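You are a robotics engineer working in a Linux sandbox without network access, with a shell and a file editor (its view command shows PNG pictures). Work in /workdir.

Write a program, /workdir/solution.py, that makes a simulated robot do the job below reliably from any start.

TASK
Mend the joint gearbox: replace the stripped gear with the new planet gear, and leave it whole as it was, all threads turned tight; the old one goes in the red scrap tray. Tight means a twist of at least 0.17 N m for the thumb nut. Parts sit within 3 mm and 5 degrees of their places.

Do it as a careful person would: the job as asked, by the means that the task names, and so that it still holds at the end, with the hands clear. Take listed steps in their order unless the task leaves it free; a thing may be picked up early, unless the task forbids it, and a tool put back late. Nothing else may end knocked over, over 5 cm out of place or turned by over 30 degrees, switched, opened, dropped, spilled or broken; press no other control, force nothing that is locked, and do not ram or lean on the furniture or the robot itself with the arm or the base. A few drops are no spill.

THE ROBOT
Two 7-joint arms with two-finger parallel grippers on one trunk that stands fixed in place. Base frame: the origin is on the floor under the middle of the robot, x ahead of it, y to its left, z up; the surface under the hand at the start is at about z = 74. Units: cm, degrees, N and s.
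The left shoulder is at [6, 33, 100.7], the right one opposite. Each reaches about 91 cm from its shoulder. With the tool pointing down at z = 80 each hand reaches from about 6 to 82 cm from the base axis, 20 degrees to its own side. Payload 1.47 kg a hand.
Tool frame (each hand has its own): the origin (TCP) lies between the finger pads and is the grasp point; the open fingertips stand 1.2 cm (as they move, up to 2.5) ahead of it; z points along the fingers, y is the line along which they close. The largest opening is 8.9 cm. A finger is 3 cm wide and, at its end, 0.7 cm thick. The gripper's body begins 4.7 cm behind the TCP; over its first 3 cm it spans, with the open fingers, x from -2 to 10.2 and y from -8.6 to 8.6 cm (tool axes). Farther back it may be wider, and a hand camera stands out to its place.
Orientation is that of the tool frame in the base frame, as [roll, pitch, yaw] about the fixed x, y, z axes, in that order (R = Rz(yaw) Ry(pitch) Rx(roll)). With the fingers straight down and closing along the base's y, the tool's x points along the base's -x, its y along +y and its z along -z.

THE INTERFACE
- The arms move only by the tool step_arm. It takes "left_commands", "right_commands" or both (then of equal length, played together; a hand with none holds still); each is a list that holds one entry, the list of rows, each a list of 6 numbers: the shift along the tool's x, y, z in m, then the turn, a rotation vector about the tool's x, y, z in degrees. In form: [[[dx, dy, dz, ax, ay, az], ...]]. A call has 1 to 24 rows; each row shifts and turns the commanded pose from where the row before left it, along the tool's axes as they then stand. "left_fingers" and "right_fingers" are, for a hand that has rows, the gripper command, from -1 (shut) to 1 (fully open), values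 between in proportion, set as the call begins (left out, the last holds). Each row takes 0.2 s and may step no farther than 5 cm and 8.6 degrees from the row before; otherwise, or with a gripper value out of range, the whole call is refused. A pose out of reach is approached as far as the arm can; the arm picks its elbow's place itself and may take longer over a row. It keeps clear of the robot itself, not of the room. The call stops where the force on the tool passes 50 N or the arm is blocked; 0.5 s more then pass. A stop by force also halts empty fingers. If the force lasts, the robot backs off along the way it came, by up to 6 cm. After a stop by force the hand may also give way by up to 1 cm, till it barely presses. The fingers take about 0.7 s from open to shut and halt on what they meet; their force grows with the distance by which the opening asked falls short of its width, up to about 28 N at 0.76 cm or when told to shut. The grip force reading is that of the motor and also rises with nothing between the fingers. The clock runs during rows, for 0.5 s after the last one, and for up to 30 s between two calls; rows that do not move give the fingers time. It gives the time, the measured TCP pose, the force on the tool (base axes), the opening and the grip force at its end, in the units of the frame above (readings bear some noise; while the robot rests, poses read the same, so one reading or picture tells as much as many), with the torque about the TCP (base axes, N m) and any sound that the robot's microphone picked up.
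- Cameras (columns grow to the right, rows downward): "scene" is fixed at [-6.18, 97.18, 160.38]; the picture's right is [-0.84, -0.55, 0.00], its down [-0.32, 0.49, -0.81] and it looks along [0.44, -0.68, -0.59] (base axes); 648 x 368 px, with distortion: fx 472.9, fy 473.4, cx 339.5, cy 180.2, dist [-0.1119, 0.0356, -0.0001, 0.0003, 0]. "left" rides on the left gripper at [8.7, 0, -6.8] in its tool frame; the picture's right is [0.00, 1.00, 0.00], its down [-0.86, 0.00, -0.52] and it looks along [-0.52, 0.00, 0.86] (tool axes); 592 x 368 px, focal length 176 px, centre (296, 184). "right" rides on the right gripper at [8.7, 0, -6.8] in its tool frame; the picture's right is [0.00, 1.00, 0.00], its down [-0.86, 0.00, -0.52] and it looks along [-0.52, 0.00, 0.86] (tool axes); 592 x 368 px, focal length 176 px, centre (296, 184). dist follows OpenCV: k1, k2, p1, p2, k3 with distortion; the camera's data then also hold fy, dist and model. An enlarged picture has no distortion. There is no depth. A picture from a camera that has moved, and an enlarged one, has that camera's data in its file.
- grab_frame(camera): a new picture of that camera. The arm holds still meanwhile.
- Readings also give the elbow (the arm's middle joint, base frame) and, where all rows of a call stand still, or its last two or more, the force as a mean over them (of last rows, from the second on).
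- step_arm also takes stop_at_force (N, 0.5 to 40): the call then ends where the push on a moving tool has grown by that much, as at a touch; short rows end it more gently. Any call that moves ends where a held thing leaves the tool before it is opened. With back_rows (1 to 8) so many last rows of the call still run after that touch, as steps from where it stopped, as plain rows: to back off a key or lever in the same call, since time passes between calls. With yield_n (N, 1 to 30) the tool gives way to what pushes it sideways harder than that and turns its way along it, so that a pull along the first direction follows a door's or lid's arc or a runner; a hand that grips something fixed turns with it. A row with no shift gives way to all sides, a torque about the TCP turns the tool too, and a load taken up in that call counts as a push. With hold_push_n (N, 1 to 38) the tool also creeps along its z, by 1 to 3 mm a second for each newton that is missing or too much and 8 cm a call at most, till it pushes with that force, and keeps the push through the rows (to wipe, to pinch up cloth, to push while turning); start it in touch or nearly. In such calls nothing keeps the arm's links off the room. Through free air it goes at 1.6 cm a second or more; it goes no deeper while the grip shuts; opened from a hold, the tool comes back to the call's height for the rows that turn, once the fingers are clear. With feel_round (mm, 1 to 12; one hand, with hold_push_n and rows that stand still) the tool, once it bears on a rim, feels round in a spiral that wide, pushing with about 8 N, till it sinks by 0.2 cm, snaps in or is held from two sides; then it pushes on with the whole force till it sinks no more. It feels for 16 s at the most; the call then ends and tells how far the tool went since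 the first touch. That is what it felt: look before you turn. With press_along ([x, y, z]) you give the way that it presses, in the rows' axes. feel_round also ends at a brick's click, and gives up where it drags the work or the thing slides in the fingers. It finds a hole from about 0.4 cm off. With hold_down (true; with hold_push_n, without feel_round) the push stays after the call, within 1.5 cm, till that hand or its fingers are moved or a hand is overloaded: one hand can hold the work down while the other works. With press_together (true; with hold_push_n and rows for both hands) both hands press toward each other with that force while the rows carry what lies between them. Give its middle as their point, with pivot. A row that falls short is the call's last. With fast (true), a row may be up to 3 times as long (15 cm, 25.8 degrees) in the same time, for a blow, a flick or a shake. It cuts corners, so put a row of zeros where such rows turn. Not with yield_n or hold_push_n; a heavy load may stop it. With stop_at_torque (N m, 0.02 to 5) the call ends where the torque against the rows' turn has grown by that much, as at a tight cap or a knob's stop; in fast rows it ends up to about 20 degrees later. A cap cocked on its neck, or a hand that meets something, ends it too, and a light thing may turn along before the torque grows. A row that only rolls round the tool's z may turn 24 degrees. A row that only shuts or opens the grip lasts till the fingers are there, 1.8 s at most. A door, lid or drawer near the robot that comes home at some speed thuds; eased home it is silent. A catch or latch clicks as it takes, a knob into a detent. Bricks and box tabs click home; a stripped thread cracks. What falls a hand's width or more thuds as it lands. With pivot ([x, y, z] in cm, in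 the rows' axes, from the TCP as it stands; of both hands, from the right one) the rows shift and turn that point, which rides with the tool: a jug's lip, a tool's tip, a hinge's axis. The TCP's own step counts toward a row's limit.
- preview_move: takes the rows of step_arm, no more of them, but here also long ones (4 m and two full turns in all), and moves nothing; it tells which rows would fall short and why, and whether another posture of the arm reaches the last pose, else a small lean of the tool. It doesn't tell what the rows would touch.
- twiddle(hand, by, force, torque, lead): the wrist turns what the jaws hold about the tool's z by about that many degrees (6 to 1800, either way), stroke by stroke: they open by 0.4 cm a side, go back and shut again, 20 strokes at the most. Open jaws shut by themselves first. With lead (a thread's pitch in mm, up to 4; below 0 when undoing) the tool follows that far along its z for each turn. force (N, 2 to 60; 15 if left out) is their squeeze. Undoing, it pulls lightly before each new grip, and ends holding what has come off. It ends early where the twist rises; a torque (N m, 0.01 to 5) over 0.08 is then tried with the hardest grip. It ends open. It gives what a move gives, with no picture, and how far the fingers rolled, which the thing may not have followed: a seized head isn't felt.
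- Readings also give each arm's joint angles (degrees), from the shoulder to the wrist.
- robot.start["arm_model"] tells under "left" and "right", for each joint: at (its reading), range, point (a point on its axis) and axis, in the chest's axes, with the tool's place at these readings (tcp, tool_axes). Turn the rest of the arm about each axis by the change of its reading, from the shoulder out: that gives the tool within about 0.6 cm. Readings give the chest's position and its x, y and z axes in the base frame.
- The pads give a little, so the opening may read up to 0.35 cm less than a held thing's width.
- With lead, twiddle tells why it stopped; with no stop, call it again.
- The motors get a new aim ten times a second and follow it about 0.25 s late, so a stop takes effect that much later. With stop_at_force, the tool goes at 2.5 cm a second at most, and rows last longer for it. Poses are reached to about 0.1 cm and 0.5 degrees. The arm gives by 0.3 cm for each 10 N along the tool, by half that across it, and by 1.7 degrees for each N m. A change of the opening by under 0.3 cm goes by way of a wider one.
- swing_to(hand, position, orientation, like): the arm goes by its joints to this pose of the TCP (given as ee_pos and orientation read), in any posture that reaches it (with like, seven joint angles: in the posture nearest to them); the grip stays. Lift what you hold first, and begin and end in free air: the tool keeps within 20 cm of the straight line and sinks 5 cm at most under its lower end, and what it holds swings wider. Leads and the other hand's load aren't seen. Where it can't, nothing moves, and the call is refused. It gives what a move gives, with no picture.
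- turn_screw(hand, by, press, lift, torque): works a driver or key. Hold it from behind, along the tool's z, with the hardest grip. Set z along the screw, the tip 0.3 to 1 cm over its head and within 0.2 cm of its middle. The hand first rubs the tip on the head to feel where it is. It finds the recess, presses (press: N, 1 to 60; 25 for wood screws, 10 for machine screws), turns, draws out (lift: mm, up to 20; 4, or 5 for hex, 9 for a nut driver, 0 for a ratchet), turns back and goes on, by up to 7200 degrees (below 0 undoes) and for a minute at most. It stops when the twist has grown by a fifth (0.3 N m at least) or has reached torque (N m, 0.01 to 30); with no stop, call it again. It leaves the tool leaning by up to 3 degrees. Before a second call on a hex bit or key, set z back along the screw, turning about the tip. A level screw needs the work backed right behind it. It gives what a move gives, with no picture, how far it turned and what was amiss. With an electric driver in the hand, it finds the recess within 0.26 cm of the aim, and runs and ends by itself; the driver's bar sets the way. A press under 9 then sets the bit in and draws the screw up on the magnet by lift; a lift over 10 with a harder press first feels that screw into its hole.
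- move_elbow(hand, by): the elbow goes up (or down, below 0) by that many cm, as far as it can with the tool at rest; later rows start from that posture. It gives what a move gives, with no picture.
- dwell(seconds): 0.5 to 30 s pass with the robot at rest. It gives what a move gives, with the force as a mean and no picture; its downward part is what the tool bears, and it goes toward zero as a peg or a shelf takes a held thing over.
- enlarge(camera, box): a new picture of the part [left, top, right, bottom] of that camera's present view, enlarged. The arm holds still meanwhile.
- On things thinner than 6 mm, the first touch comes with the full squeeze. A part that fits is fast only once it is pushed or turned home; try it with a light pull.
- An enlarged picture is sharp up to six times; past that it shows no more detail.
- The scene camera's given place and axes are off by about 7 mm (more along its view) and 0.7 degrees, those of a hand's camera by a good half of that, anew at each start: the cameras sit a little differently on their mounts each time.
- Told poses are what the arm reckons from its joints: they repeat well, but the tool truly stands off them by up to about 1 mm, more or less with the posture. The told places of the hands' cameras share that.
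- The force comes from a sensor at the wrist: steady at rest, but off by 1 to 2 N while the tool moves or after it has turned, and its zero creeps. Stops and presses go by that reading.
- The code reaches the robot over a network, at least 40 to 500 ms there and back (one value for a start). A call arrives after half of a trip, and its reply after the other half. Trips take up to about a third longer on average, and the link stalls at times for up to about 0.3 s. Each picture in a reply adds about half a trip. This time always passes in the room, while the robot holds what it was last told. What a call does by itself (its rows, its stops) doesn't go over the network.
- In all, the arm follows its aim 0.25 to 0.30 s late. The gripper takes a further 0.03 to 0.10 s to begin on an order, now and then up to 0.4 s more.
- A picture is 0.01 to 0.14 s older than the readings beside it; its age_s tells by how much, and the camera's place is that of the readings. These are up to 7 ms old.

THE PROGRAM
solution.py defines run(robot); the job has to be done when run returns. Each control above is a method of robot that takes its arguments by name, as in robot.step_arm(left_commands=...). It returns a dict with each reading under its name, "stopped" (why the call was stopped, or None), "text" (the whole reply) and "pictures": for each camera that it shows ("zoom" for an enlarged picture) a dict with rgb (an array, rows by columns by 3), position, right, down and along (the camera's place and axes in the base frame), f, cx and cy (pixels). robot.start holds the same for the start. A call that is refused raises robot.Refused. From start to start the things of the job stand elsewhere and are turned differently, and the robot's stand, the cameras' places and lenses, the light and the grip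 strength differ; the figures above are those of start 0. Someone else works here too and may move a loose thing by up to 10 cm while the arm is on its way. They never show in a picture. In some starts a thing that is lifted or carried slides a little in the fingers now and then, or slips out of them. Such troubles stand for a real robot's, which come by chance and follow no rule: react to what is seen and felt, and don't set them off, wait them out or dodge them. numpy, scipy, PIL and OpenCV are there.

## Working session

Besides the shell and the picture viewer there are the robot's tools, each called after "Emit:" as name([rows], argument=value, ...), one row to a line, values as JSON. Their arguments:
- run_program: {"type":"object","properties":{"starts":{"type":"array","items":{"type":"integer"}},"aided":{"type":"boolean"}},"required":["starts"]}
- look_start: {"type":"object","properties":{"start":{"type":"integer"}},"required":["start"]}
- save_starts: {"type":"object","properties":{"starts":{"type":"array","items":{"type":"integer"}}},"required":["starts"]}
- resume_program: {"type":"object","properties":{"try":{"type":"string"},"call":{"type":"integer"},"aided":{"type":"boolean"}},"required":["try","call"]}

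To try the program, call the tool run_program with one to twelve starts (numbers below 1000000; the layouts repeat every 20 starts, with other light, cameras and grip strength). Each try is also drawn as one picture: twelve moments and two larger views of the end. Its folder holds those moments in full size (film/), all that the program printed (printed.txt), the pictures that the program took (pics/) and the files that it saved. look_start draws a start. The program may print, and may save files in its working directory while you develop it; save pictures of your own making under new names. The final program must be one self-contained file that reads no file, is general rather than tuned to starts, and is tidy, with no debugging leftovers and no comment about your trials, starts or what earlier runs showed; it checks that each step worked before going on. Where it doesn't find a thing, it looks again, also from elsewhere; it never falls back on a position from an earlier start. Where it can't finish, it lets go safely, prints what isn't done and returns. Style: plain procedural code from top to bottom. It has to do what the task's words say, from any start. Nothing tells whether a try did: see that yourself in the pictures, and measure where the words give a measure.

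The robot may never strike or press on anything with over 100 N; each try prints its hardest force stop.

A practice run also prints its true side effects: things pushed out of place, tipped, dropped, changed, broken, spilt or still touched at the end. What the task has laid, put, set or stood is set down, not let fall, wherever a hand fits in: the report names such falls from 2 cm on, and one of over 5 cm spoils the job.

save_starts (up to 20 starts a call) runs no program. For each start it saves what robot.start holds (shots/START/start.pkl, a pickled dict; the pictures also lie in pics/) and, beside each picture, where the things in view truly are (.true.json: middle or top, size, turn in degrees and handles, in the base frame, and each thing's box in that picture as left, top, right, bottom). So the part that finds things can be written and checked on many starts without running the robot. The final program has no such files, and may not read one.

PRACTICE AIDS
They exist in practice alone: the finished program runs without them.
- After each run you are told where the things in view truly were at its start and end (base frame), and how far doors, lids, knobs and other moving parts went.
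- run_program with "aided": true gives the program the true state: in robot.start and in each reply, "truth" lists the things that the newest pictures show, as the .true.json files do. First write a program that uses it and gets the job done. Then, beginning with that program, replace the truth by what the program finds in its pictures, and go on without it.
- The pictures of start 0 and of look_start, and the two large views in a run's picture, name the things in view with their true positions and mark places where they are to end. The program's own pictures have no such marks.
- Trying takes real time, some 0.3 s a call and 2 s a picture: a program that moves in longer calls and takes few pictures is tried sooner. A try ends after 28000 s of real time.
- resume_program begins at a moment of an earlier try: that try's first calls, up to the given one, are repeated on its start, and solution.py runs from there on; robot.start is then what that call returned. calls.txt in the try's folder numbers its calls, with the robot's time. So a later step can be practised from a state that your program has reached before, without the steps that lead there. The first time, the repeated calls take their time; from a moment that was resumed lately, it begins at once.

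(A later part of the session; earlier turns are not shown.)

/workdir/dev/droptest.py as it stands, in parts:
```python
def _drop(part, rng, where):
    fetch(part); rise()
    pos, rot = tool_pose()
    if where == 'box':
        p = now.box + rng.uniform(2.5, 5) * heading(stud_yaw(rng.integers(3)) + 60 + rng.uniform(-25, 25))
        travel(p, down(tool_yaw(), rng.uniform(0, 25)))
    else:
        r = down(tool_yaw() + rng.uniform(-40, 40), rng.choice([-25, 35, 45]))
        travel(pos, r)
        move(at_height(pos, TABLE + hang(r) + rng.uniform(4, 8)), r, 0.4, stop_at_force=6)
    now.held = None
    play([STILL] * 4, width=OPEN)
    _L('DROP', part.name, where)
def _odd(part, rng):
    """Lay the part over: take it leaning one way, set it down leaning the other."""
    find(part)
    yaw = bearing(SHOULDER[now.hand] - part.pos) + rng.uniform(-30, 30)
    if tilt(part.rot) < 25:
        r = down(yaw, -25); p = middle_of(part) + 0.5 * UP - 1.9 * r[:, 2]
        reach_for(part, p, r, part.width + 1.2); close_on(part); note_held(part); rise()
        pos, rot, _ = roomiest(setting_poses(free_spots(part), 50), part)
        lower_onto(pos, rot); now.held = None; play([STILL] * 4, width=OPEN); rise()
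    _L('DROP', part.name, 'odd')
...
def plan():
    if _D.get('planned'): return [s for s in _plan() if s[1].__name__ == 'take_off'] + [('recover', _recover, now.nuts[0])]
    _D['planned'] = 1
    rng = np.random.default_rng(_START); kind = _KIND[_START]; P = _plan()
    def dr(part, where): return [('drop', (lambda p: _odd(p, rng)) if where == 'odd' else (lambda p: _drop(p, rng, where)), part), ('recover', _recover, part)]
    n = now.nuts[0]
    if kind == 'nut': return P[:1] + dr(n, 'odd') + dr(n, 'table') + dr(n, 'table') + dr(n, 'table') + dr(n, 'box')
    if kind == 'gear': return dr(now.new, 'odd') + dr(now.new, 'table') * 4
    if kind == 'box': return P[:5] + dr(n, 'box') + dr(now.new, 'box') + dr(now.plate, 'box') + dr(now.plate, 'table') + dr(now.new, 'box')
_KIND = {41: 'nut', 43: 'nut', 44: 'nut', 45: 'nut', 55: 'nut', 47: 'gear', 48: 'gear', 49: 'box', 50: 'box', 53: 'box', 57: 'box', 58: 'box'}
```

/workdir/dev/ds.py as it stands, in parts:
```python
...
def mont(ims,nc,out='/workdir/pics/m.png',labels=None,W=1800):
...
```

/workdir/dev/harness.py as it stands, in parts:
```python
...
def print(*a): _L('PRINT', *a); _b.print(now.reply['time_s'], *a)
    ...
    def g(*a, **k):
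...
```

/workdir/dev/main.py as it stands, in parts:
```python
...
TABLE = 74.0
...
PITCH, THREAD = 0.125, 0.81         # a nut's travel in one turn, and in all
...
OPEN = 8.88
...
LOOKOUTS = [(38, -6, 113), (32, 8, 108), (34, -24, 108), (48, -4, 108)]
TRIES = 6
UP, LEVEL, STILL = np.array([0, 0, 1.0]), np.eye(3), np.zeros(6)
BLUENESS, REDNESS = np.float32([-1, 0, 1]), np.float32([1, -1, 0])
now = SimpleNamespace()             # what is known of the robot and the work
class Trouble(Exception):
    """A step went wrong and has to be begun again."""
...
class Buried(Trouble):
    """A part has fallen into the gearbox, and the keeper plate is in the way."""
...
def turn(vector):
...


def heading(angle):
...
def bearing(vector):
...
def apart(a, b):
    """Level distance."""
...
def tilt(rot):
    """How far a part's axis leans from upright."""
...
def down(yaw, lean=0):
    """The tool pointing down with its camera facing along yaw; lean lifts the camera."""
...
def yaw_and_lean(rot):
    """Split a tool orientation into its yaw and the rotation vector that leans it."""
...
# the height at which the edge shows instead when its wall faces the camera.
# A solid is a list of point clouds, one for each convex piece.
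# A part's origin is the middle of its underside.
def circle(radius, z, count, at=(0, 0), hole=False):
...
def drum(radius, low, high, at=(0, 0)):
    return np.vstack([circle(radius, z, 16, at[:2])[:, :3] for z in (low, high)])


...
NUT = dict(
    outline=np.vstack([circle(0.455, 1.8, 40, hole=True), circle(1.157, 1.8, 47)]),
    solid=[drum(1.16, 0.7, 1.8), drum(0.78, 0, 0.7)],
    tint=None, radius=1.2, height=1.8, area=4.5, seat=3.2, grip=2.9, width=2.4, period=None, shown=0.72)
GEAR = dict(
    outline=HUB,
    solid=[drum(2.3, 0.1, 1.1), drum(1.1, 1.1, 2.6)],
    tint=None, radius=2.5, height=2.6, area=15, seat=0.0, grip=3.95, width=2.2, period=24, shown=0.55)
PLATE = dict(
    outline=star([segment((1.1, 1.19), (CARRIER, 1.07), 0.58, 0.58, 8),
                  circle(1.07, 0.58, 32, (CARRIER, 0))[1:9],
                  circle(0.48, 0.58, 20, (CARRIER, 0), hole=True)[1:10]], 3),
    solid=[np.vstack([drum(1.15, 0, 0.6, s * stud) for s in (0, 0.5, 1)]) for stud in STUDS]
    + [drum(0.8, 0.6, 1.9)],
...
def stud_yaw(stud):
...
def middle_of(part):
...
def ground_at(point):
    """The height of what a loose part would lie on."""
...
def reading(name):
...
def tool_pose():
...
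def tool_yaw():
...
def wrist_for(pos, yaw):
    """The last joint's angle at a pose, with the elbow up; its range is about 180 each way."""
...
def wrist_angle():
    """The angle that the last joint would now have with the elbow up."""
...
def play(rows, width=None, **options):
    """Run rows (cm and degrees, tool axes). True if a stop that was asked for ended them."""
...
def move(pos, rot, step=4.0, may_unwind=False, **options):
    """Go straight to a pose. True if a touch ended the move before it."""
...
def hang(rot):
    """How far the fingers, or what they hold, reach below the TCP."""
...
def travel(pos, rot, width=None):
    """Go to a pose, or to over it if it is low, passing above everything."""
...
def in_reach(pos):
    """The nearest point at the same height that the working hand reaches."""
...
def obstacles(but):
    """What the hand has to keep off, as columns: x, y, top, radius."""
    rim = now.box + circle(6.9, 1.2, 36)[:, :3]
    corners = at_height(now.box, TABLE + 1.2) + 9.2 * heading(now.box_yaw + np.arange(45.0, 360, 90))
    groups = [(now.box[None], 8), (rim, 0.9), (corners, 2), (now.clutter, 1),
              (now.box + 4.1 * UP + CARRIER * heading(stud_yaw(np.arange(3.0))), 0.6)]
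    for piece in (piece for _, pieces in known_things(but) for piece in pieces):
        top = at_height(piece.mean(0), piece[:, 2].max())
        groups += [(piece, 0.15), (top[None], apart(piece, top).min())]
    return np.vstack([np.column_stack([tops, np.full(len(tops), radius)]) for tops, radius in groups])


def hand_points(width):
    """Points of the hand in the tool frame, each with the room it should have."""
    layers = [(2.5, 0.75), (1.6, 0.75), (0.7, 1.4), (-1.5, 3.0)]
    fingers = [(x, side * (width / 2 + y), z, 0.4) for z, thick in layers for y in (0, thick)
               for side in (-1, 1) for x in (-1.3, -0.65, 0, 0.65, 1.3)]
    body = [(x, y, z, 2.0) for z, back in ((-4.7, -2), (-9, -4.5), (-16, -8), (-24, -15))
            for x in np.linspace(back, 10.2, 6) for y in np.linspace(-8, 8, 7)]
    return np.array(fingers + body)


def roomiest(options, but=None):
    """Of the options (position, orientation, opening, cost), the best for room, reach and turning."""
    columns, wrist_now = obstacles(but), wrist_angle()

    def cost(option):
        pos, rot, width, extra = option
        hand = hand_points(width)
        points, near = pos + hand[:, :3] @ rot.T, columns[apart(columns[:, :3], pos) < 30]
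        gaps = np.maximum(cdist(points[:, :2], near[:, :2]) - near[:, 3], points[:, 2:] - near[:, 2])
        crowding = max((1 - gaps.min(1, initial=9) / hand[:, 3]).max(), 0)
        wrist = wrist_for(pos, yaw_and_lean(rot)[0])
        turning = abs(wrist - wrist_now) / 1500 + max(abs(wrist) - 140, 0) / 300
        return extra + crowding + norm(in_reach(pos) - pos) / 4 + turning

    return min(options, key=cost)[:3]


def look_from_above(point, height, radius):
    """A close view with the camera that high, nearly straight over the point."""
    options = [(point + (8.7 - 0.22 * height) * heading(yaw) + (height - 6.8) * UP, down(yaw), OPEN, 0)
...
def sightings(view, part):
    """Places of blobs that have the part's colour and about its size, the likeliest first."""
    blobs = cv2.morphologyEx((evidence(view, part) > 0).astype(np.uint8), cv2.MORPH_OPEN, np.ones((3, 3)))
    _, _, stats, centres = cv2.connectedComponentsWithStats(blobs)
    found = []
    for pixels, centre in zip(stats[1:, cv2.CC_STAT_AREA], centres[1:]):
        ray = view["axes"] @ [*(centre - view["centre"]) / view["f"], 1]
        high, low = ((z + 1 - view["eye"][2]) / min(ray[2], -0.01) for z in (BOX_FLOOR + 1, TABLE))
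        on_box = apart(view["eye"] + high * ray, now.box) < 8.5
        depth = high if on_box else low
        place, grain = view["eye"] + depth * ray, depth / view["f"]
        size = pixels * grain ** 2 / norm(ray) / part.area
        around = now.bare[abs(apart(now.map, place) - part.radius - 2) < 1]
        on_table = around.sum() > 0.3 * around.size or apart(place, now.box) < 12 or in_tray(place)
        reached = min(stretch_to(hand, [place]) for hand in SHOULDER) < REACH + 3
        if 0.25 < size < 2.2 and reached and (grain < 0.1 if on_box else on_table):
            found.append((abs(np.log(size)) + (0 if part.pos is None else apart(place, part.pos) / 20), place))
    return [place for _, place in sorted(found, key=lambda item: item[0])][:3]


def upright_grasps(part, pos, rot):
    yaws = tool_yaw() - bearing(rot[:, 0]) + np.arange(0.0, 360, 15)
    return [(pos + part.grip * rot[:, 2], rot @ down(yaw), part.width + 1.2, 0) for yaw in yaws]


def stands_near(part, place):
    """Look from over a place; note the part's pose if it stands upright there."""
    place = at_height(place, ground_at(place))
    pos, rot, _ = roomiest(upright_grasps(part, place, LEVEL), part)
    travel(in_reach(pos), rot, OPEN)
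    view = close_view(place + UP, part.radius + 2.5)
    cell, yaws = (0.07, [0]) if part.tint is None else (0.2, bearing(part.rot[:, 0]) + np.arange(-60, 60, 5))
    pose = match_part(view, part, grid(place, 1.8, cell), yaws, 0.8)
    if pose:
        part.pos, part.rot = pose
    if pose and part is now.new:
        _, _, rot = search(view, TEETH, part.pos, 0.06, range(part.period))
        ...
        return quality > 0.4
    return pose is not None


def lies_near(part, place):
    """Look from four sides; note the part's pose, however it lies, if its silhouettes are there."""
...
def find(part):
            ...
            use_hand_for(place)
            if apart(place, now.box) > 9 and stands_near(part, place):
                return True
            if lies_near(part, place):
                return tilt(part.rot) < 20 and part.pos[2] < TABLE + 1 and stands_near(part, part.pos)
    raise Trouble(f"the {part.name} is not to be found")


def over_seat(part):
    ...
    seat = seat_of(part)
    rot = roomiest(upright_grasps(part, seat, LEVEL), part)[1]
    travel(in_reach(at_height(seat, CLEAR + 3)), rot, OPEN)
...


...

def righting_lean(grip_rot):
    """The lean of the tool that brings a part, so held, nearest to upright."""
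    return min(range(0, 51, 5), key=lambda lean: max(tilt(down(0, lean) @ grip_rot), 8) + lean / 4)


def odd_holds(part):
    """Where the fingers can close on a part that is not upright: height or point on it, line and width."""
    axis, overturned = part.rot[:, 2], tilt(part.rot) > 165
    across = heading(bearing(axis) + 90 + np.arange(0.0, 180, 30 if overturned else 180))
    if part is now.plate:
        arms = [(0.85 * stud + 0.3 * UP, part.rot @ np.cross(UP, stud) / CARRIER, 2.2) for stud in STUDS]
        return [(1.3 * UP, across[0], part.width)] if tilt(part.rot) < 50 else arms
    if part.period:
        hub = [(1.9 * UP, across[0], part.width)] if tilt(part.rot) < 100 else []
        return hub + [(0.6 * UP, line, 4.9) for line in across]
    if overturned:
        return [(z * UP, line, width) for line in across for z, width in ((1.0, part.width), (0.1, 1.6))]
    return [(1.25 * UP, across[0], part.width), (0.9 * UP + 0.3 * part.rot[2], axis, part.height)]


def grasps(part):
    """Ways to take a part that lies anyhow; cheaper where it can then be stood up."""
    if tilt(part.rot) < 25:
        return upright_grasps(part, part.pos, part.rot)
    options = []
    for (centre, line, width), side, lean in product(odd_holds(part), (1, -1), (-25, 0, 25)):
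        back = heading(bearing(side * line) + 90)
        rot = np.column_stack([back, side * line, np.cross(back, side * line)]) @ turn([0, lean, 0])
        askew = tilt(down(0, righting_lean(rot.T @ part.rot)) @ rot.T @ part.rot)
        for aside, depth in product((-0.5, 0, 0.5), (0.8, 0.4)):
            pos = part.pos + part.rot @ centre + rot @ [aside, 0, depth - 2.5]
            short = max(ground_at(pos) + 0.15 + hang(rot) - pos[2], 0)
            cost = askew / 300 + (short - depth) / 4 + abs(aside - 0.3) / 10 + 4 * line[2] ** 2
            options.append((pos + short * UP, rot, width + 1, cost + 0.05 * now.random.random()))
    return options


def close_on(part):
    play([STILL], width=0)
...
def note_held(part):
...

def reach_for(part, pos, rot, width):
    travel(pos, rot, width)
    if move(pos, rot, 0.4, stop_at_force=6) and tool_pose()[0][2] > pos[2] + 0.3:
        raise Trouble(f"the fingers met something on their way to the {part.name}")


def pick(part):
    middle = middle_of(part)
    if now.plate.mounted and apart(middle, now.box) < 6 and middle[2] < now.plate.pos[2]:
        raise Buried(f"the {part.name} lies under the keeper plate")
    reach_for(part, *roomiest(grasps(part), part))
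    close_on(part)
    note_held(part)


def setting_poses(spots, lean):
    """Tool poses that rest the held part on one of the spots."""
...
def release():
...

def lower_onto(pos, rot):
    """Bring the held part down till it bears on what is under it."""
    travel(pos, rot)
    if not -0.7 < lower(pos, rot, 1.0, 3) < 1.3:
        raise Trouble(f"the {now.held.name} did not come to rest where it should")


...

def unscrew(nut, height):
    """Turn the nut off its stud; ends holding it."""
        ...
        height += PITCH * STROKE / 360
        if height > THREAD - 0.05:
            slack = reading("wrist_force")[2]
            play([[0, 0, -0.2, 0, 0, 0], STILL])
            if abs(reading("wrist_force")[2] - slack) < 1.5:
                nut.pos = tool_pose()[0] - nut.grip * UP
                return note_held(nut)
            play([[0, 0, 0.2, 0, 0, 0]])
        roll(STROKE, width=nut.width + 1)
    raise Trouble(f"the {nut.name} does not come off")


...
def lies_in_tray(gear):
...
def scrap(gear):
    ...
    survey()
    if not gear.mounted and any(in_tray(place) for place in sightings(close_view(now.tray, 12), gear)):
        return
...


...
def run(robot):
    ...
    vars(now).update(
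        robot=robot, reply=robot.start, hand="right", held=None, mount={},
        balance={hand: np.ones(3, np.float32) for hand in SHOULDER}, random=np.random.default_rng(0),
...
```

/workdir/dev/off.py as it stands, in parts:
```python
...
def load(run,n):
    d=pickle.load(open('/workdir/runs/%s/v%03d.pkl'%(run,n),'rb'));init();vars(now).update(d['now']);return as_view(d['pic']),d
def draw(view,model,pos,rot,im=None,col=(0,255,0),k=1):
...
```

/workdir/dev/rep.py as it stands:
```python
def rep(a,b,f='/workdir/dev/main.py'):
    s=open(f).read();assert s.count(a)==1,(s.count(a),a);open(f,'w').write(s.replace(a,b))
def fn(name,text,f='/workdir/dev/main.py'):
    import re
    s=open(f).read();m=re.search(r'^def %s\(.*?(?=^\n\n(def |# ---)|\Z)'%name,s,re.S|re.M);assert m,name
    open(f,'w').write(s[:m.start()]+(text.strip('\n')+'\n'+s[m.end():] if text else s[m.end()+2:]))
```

View /workdir/pics/m.png

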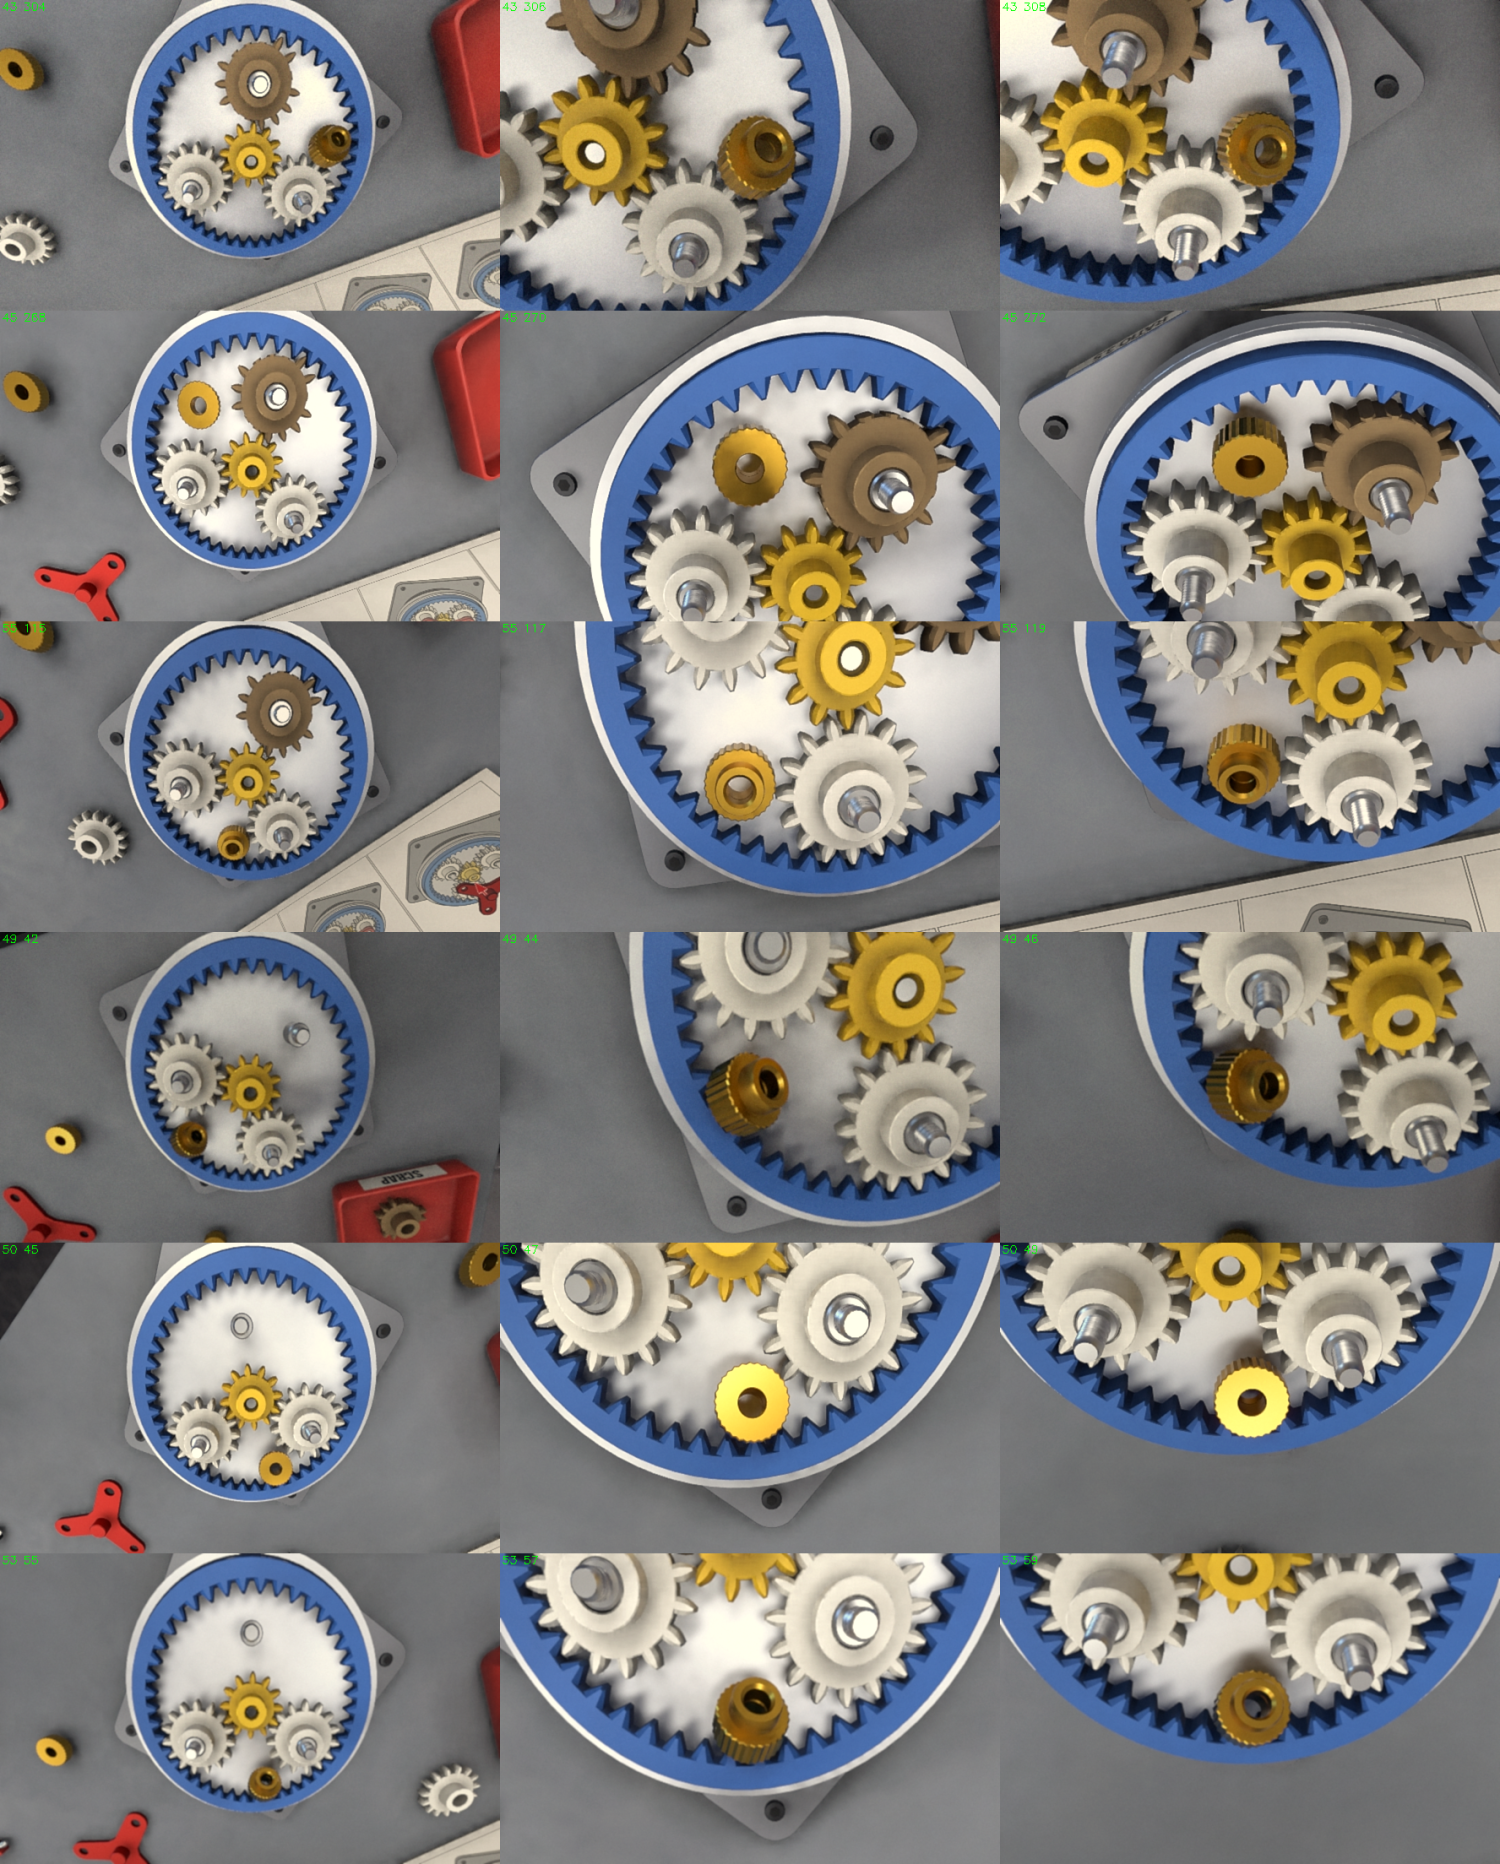

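```bash
cd /workdir/dev && cp main.py main_011.py && cat > e.py <<'E'
from rep import *
rep('''    return np.vstack([circle(radius, z, 16, at[:2])[:, :3] for z in (low, high)])''','''    return np.vstack([circle(radius, z, FACETS, at[:2])[:, :3] for z in (low, high)])''')
rep('''TRIES = 6\n''','''LEANS = range(-25, 51, 5)           # what the wrist and the table allow
TRIES = 10
FACETS = 48
''')
rep('''# A solid is a list of point clouds, one for each convex piece.''','''# A solid is a list of convex pieces, each the hull of one or more drums.''')
rep('''groups += [(piece, 0.15), (top[None], apart(piece, top).min())]''','''groups += [(piece[::1 + len(piece) // FACETS], 0.15), (top[None], apart(piece, top).min())]''')
fn('hand_points','''
def hand_points(width):
    """Points of the hand in the tool frame, each with the room it should have beside and under it."""
    fingers = [(x, side * (width / 2 + y), 2.5 - up, 0.8, 0.2) for up in np.arange(0, 4.1, 0.4)
               for y in (0, 0.8 + 0.57 * up) for side in (-1, 1) for x in (-1.4, -0.7, 0, 0.7, 1.4)]
    body = [(x, y, z, 2.5, 1.5) for z, back in ((-4.7, -2), (-9, -4.5), (-16, -8), (-24, -15))
            for x in np.linspace(back, 10.2, 6) for y in np.linspace(-8, 8, 7)]
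    return np.array(fingers + body)


def crowding(pos, rot, width, columns):
    """0 where the hand has ample room, rising to 1 as it comes near something, and over 3 where it touches."""
    hand = hand_points(width)
    points = pos + hand[:, :3] @ rot.T
    columns = columns[columns[:, 2] > pos[2] - 3.5 + np.maximum(apart(columns[:, :3], pos) - 16, 0) / 2]
    beside, under = cdist(points[:, :2], columns[:, :2]) - columns[:, 3], points[:, 2:] - columns[:, 2]
    room = np.maximum(beside / hand[:, 3:4], under / hand[:, 4:]).min(initial=1)
    return (1 - room) ** 2 + 2 * (room < 0)
''')
fn('roomiest','''
def roomiest(options, but=None):
    """Of the options (position, orientation, opening, cost), the best for room, reach and turning."""
    columns, wrist_now = obstacles(but), wrist_angle()

    def effort(option):
        pos, rot, _, cost = option
        wrist = wrist_for(pos, yaw_and_lean(rot)[0])
        return cost + norm(in_reach(pos) - pos) / 4 + abs(wrist - wrist_now) / 1500 + max(abs(wrist) - 140, 0) / 300

    least, best = np.inf, None
    for option in sorted(options, key=effort):
        if effort(option) >= least:
            break
        cost = effort(option) + crowding(*option[:3], columns)
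        if cost < least:
            least, best = cost, option
    return best[:3]
''')
fn('odd_holds','')
fn('righting_lean','''
def righting_lean(grip_rot):
    """The lean of the tool that brings a part, so held, nearest to upright."""
    return min(LEANS, key=lambda lean: max(tilt(down(0, lean) @ grip_rot), 8) + abs(lean) / 4)


def holds(points, radius):
    """Where the pads can close on opposite walls of a part, given as points along the tool's axes.

    Yields the TCP's place, the width between the pads and a cost for a shallow or skew hold.
    """
    for aside, depth in product(radius * np.linspace(-0.75, 0.75, 5), np.arange(0.4, 3.3, 0.12)):
        tips = points[:, 2].min() + depth
        between = points[(abs(points[:, 0] - aside) < 1.5) & (points[:, 2] < tips)]
        if len(between) < 20:
            continue
        low, high = between[:, 1].min(), between[:, 1].max()
        one, other = (between[abs(between[:, 1] - y) < 0.06][:, ::2] for y in (low, high))
        contacts = np.array([one.mean(0), other.mean(0)])
        bite, off_middle = tips - contacts[:, 1].max(), abs(contacts[:, 0] - aside).max()
        if bite > 0.15 and 1.3 < high - low < OPEN - 1:
            cost = 0.2 / min(bite, 0.8) + 0.3 * off_middle ** 2 + 3 * cdist(one, other).min() / (high - low)
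            yield (aside, (low + high) / 2, tips - 2.5), high - low, cost
''')
fn('grasps','''
def grasps(part):
    """Ways to take a part that lies anyhow; cheaper where it can then be stood up."""
    drums = np.vstack(part.solid).reshape(-1, 2, FACETS, 3) - part.height / 2 * UP
    walls = np.linspace(drums[:, 0], drums[:, 1], 10).reshape(-1, 3) @ part.rot.T
    middle, options = middle_of(part), []
    hemmed_in = apart(middle, now.box) < 9
    for yaw, lean in product(bearing(part.rot[:, 2]) + np.arange(0, 360, 15), (-25, 0, 25)):
        rot = down(yaw, lean)
        askew = tilt(down(0, righting_lean(rot.T @ part.rot)) @ rot.T @ part.rot)
        whim = 0.3 * now.random.random()                # a second try is not the same as the first
        extra = max(askew, 15) / (300 if hemmed_in else 30) + abs(lean) / 200 + whim
        for place, width, cost in holds(walls @ rot, part.radius):
            pos = middle + rot @ place
            if pos[2] - hang(rot) > ground_at(middle) + 0.1:
                options += [(pos, rot, width + gap, cost + extra - gap / 2) for gap in (0.6, 1.1)]
    return options
''')
fn('reach_for','''
def reach_for(part, pos, rot, width):
    travel(pos, rot, width)
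    if move(pos, rot, 0.4, stop_at_force=6) and tool_pose()[0][2] > pos[2] + 0.3:
        raise Trouble(f"the fingers met something on their way to the {part.name}")
''')
fn('pick','''
def pick(part):
    plain = part.mounted or stands_free(part)
    grasp = roomiest(upright_grasps(part, part.pos) if plain else grasps(part), part)
    if not plain and now.plate.mounted and apart(part.pos, now.box) < 9 and crowding(*grasp, obstacles(part)) > 1:
        raise Buried(f"the keeper plate bars the way to the {part.name}")
    reach_for(part, *grasp)
    close_on(part)
    note_held(part)
''')
fn('upright_grasps','''
def upright_grasps(part, pos):
    return [(pos + part.grip * UP, down(tool_yaw() + by), part.width + 1.2, 0) for by in range(0, 360, 15)]


def stands_free(part):
    """Whether the part, as last seen, stands upright on the table or in the tray."""
    return tilt(part.rot) < 0.1 and part.pos[2] < TABLE + 0.5
''')
rep('upright_grasps(part, place, LEVEL)','upright_grasps(part, place)')
rep('upright_grasps(part, seat, LEVEL)','upright_grasps(part, seat)')
rep('''            if apart(place, now.box) > 9 and stands_near(part, place):
                return True
            if lies_near(part, place):
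                return tilt(part.rot) < 20 and part.pos[2] < TABLE + 1 and stands_near(part, part.pos)
''','''            if stands_near(part, place):
                return stands_free(part)
            if lies_near(part, place):
                return tilt(part.rot) < 20 and stands_near(part, part.pos) and stands_free(part)
''')
rep('''def unscrew(nut, height):''','''def comes_off():
    """Pull lightly at the gripped nut, and go back if its thread still holds it."""
    slack = reading("wrist_force")[2]
    for pulls in range(1, 4):
        play([[0, 0, -0.17, 0, 0, 0], STILL])
        if abs(reading("wrist_force")[2] - slack) > 1.5:
            play([[0, 0, 0.17 * pulls, 0, 0, 0]])
            return False
    return True


def unscrew(nut, height):''')
rep('''        if height > THREAD - 0.05:
            slack = reading("wrist_force")[2]
            play([[0, 0, -0.2, 0, 0, 0], STILL])
            if abs(reading("wrist_force")[2] - slack) < 1.5:
                nut.pos = tool_pose()[0] - nut.grip * UP
                return note_held(nut)
            play([[0, 0, 0.2, 0, 0, 0]])
''','''        if height > THREAD - 0.05 and comes_off():
            nut.pos = tool_pose()[0] - nut.grip * UP
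            return note_held(nut)
''')
E
python3 e.py; cat > t.py <<'E'
from off import *
import time
def truth_pose(d,name,near):
    t=min([t for t in d['truth'] if t['name']==name],key=lambda t:apart(np.array(t['centre']),near)); return t
for r,p,pi in (('43',309,3),('55',120,3),('49',47,3),('50',50,3),('53',60,3),('43',285,3),('55',94,3),('43',25,3)):
    v,d=load('011_start'+r,p); part=now.parts[pi]
    if r=='43' and p==25: part.pos=np.array([42.37,8.96,75.28]); part.rot=turn(210*UP)@turn([0,94,0])
    t0=time.time(); o=grasps(part); t1=time.time(); g=roomiest(o,part); t2=time.time()
    c=[x[3] for x in o if x[0] is g[0] and x[2]==g[2]]
    print(r,p,part.pos,round(tilt(part.rot)),len(o),g[0],yaw_and_lean(g[1]),round(g[2],2),'tip',round(g[0][2]-hang(g[1]),2),'cost',np.round(c,2),round(crowding(*g,obstacles(part)),2),now.plate.mounted,round(t1-t0,1),round(t2-t1,1),len(obstacles(part)))
E
python3 t.py
```

```text
Traceback (most recent call last):
  File "/workdir/dev/t.py", line 8, in <module>
    t0=time.time(); o=grasps(part); t1=time.time(); g=roomiest(o,part); t2=time.time()
                      ~~~~~~^^^^^^
  File "/workdir/dev/main.py", line 946, in grasps
    drums = np.vstack(part.solid).reshape(-1, 2, FACETS, 3) - part.height / 2 * UP
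            ~~~~~~~~~~~~~~~~~~~~~~~~~~~~~^^^^^^^^^^^^^^^^^^
ValueError: cannot reshape array of size 192 into shape (2,48,3)
```

```bash
cd /workdir/dev && python3 - <<'E'
from rep import *
rep("vars(now).update(d['now']);return","vars(now).update(d['now']);[vars(p).update({'gold':NUT,'red':PLATE}.get(p.colour,GEAR)) for p in now.parts];return",'/workdir/dev/off.py')
E
python3 t.py
```

```text
43 309 [51.36  0.42 80.47] 151 4128 [51.06  0.67 82.53] (np.float64(-40.314294114992954), array([-16.17, -19.06,   0.  ])) 2.66 tip 79.76 cost [1.] 0.02 False 0.8 10.9 1824
55 120 [58.39  2.13 80.23] 173 3784 [58.13  1.87 82.18] (np.float64(-139.53318286049972), array([ 0., -0.,  0.])) 2.7 tip 79.68 cost [0.72] 0.01 False 0.6 1.9 1975
49 47 [32.06 -9.87 80.46] 141 4900 [ 32.57 -10.74  82.2 ] (np.float64(-59.46557542652675), array([ 0., -0.,  0.])) 3.42 tip 79.7 cost [1.16] 0.06 False 0.5 11.8 1768
50 50 [ 43.01 -17.39  78.56] 19 5340 [ 42.78 -17.2   82.14] (np.float64(-38.937326081845995), array([ 0., -0.,  0.])) 3.42 tip 79.64 cost [0.31] 0.09 False 0.7 3.6 1623
53 60 [ 49.16 -12.7   80.54] 150 4400 [ 49.96 -13.11  82.19] (np.float64(-26.95461372838155), array([ 0., -0.,  0.])) 3.42 tip 79.69 cost [1.18] 0.09 False 0.5 6.6 1759
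43 285 [51.44  0.51 80.44] 147 4276 [51.25  0.76 82.47] (np.float64(127.07840174082321), array([-19.95, -15.07,   0.  ])) 2.66 tip 79.69 cost [0.92] 0.28 True 0.7 19.3 1774
55 94 [58.36  2.17 80.23] 173 3696 [58.74  1.29 82.19] (np.float64(-69.16843856472241), array([ 0., -0.,  0.])) 2.72 tip 79.69 cost [1.2] 0.02 True 0.6 12.4 1929
43 25 [42.37  8.96 75.28] 94 5572 [41.37  8.38 77.9 ] (np.float64(30.000000000000036), array([ 12.5 , -21.65,   0.  ])) 3.42 tip 75.13 cost [1.6] 0.58 True 0.6 6.3 1787
```

```bash
cd /workdir/dev && python3 - <<'E'
from rep import *
rep("abs(between[:, 1] - y) < 0.06]","abs(between[:, 1] - y) < 0.03]")
rep("cost = 0.2 / min(bite, 0.8) + 0.3","cost = 0.07 / min(bite, 0.8) ** 2 + 0.3")
E
python3 t.py; cat > t2.py <<'E'
from off import *
ims=[];L=[]
for r,ps in (('41',(71,72,79,80,86,92)),('58',(112,114,116))):
    for p in ps:
        try: v,d=load('011_start'+r,p)
        except Exception as e: print(e); continue
        im=v['image']
        if r=='41': im=draw(v,circle(2.5,0,20)[:,:3],np.array([40.6,24.3,75.2]),LEVEL); print(p,d['stack'],sightings(v,now.nuts[0]))
        ims.append(im); L.append(r+' %d'%p)
v,d=load('011_start41',72); ims.append(cv2.resize((now.bare*150+now.table*100).astype(np.uint8),None,fx=2,fy=2)[::-1,::-1]);L.append('bare')
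mont(ims,3,labels=L,W=1500)
E
python3 t2.py
```

```text
43 309 [51.36  0.42 80.47] 151 3444 [51.06  0.67 82.53] (np.float64(-40.314294114992954), array([-16.17, -19.06,   0.  ])) 2.66 tip 79.76 cost [1.33] 0.02 False 0.9 14.9 1824
55 120 [58.39  2.13 80.23] 173 2984 [57.67  1.77 82.18] (np.float64(-154.53318286049975), array([ 0., -0.,  0.])) 2.69 tip 79.68 cost [1.34] 0.01 False 0.6 4.1 1975
49 47 [32.06 -9.87 80.46] 141 4384 [32.13 -9.99 82.77] (np.float64(-59.46557542652675), array([-21.53, -12.7 ,   0.  ])) 2.66 tip 80.0 cost [1.74] 0.21 False 0.9 18.1 1768
50 50 [ 43.01 -17.39  78.56] 19 4516 [ 42.78 -17.2   82.14] (np.float64(-38.937326081845995), array([ 0., -0.,  0.])) 3.42 tip 79.64 cost [0.31] 0.09 False 0.9 1.7 1623
53 60 [ 49.16 -12.7   80.54] 150 3788 [ 49.22 -12.73  82.7 ] (np.float64(-26.954613728381545), array([-11.33, -22.28,   0.  ])) 2.66 tip 79.93 cost [1.26] 0.24 False 0.6 8.1 1759
43 285 [51.44  0.51 80.44] 147 3696 [51.25  0.76 82.47] (np.float64(127.07840174082321), array([-19.95, -15.07,   0.  ])) 2.66 tip 79.69 cost [1.08] 0.28 True 0.6 18.4 1774
55 94 [58.36  2.17 80.23] 173 2548 [58.96  1.39 82.19] (np.float64(-54.16843856472243), array([ 0., -0.,  0.])) 2.7 tip 79.69 cost [2.47] 0.44 True 0.5 11.4 1929
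43 25 [42.37  8.96 75.28] 94 4880 [40.59  7.64 77.  ] (np.float64(45.000000000000036), array([ 17.68, -17.68,   0.  ])) 3.62 tip 74.23 cost [1.72] 0.99 True 0.5 9.4 1787
71 ['survey'] [array([ 39.29, -37.13,  75.  ])]
72 ['fetch', 'find', 'stands_near'] []
79 ['fetch', 'find', 'locate_box'] []
80 ['fetch', 'find'] [array([ 39.23, -37.  ,  75.  ])]
86 ['fetch', 'find'] [array([ 39.17, -37.24,  75.  ])]
92 ['fetch', 'find'] [array([ 39.32, -37.3 ,  75.  ])]
```

View /workdir/pics/m.png

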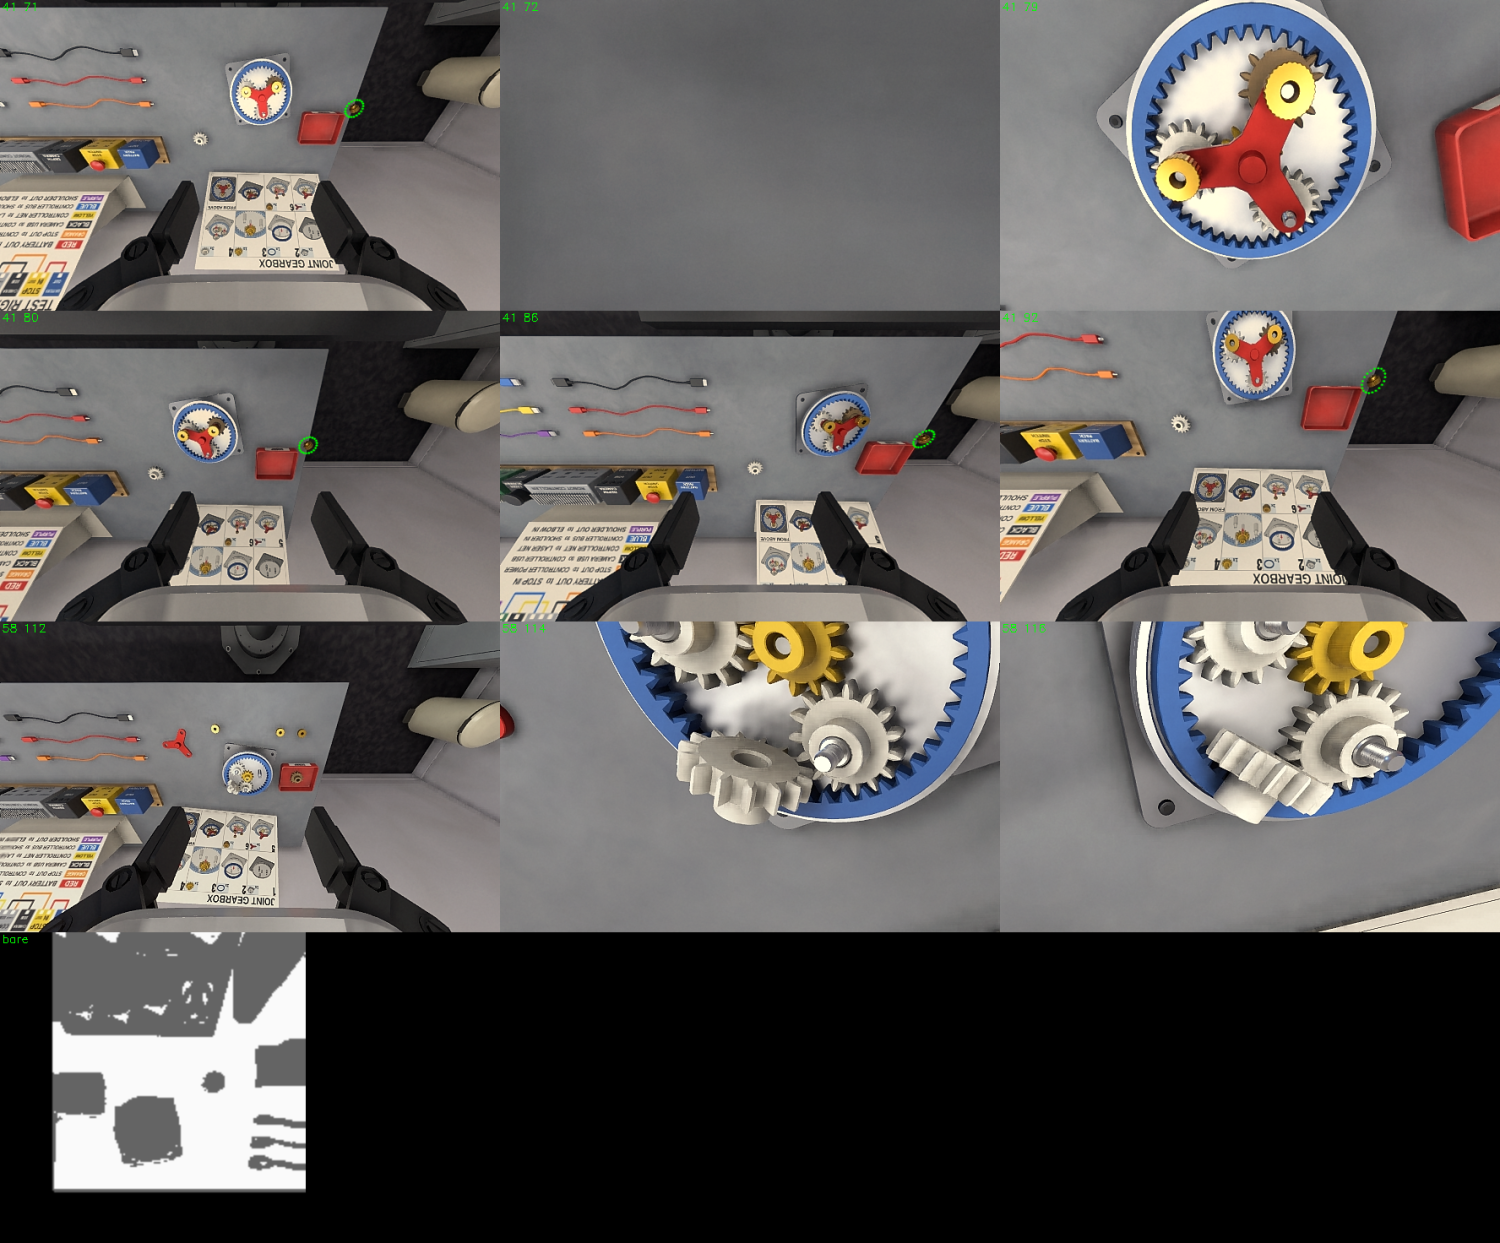

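```bash
cd /workdir/dev && python3 - <<'E'
from rep import *
rep('''        around = now.bare[abs(apart(now.map, place) - part.radius - 2) < 1]
        on_table = around.sum() > 0.3 * around.size or''','''        around = now.bare[now.table & (abs(apart(now.map, place) - part.radius - 2) < 1)]
        on_table = around.sum() > 0.25 * around.size or''')
rep('''rising to 1 as it comes near something, and over 3 where it touches."""''','''rising to 2 as it comes near something, and over 4 where it touches."""''')
rep("return (1 - room) ** 2 + 2 * (room < 0)","return 2 * (1 - room) ** 2 + 2 * (room < 0)")
rep("crowding(*grasp, obstacles(part)) > 1:","crowding(*grasp, obstacles(part)) > 2:")
rep('''    if not gear.mounted and any(in_tray''','''    if now.scrapped and any(in_tray''')
rep('''    lower_onto(pos, rot)
    release()
    if not lies_in_tray(gear):''','''    lower_onto(pos, rot)
    release()
    now.scrapped = lies_in_tray(gear)
    if not now.scrapped:''')
rep('hand="right", held=None, mount={},','hand="right", held=None, mount={}, scrapped=False,')
D='/workdir/dev/droptest.py'
rep("p = middle_of(part) + 0.5 * UP - 1.9 * r[:, 2]","p = part.pos + (part.height - 0.4) * UP - 2.1 * r[:, 2]",D)
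rep("rng.uniform(2.5, 5) * heading(stud_yaw(rng.integers(3)) + 60 + rng.uniform(-25, 25))","rng.uniform(1.5, 7.5) * heading(rng.uniform(0, 360))",D)
rep('''    if kind == 'nut': return P[:1] + dr(n, 'odd') + dr(n, 'table') + dr(n, 'table') + dr(n, 'table') + dr(n, 'box')''','''    if kind == 'nut': return P[:1] + dr(n, 'odd') + dr(n, 'box') * 5''',D)
rep('''dr(now.new, 'table') * 4''','''dr(now.new, 'table') * 3 + P[:5] + dr(now.new, 'box') * 3''',D)
rep('''P[:5] + dr(n, 'box') + dr(now.new, 'box') + dr(now.plate, 'box') + dr(now.plate, 'table') + dr(now.new, 'box')''','''P[:5] + dr(n, 'box') * 2 + dr(now.plate, 'box') * 3 + dr(now.new, 'box') * 2''',D)
E
cat main.py harness.py droptest.py > ../solution.py; python3 -c "import main"
```

```text
(no output)
```

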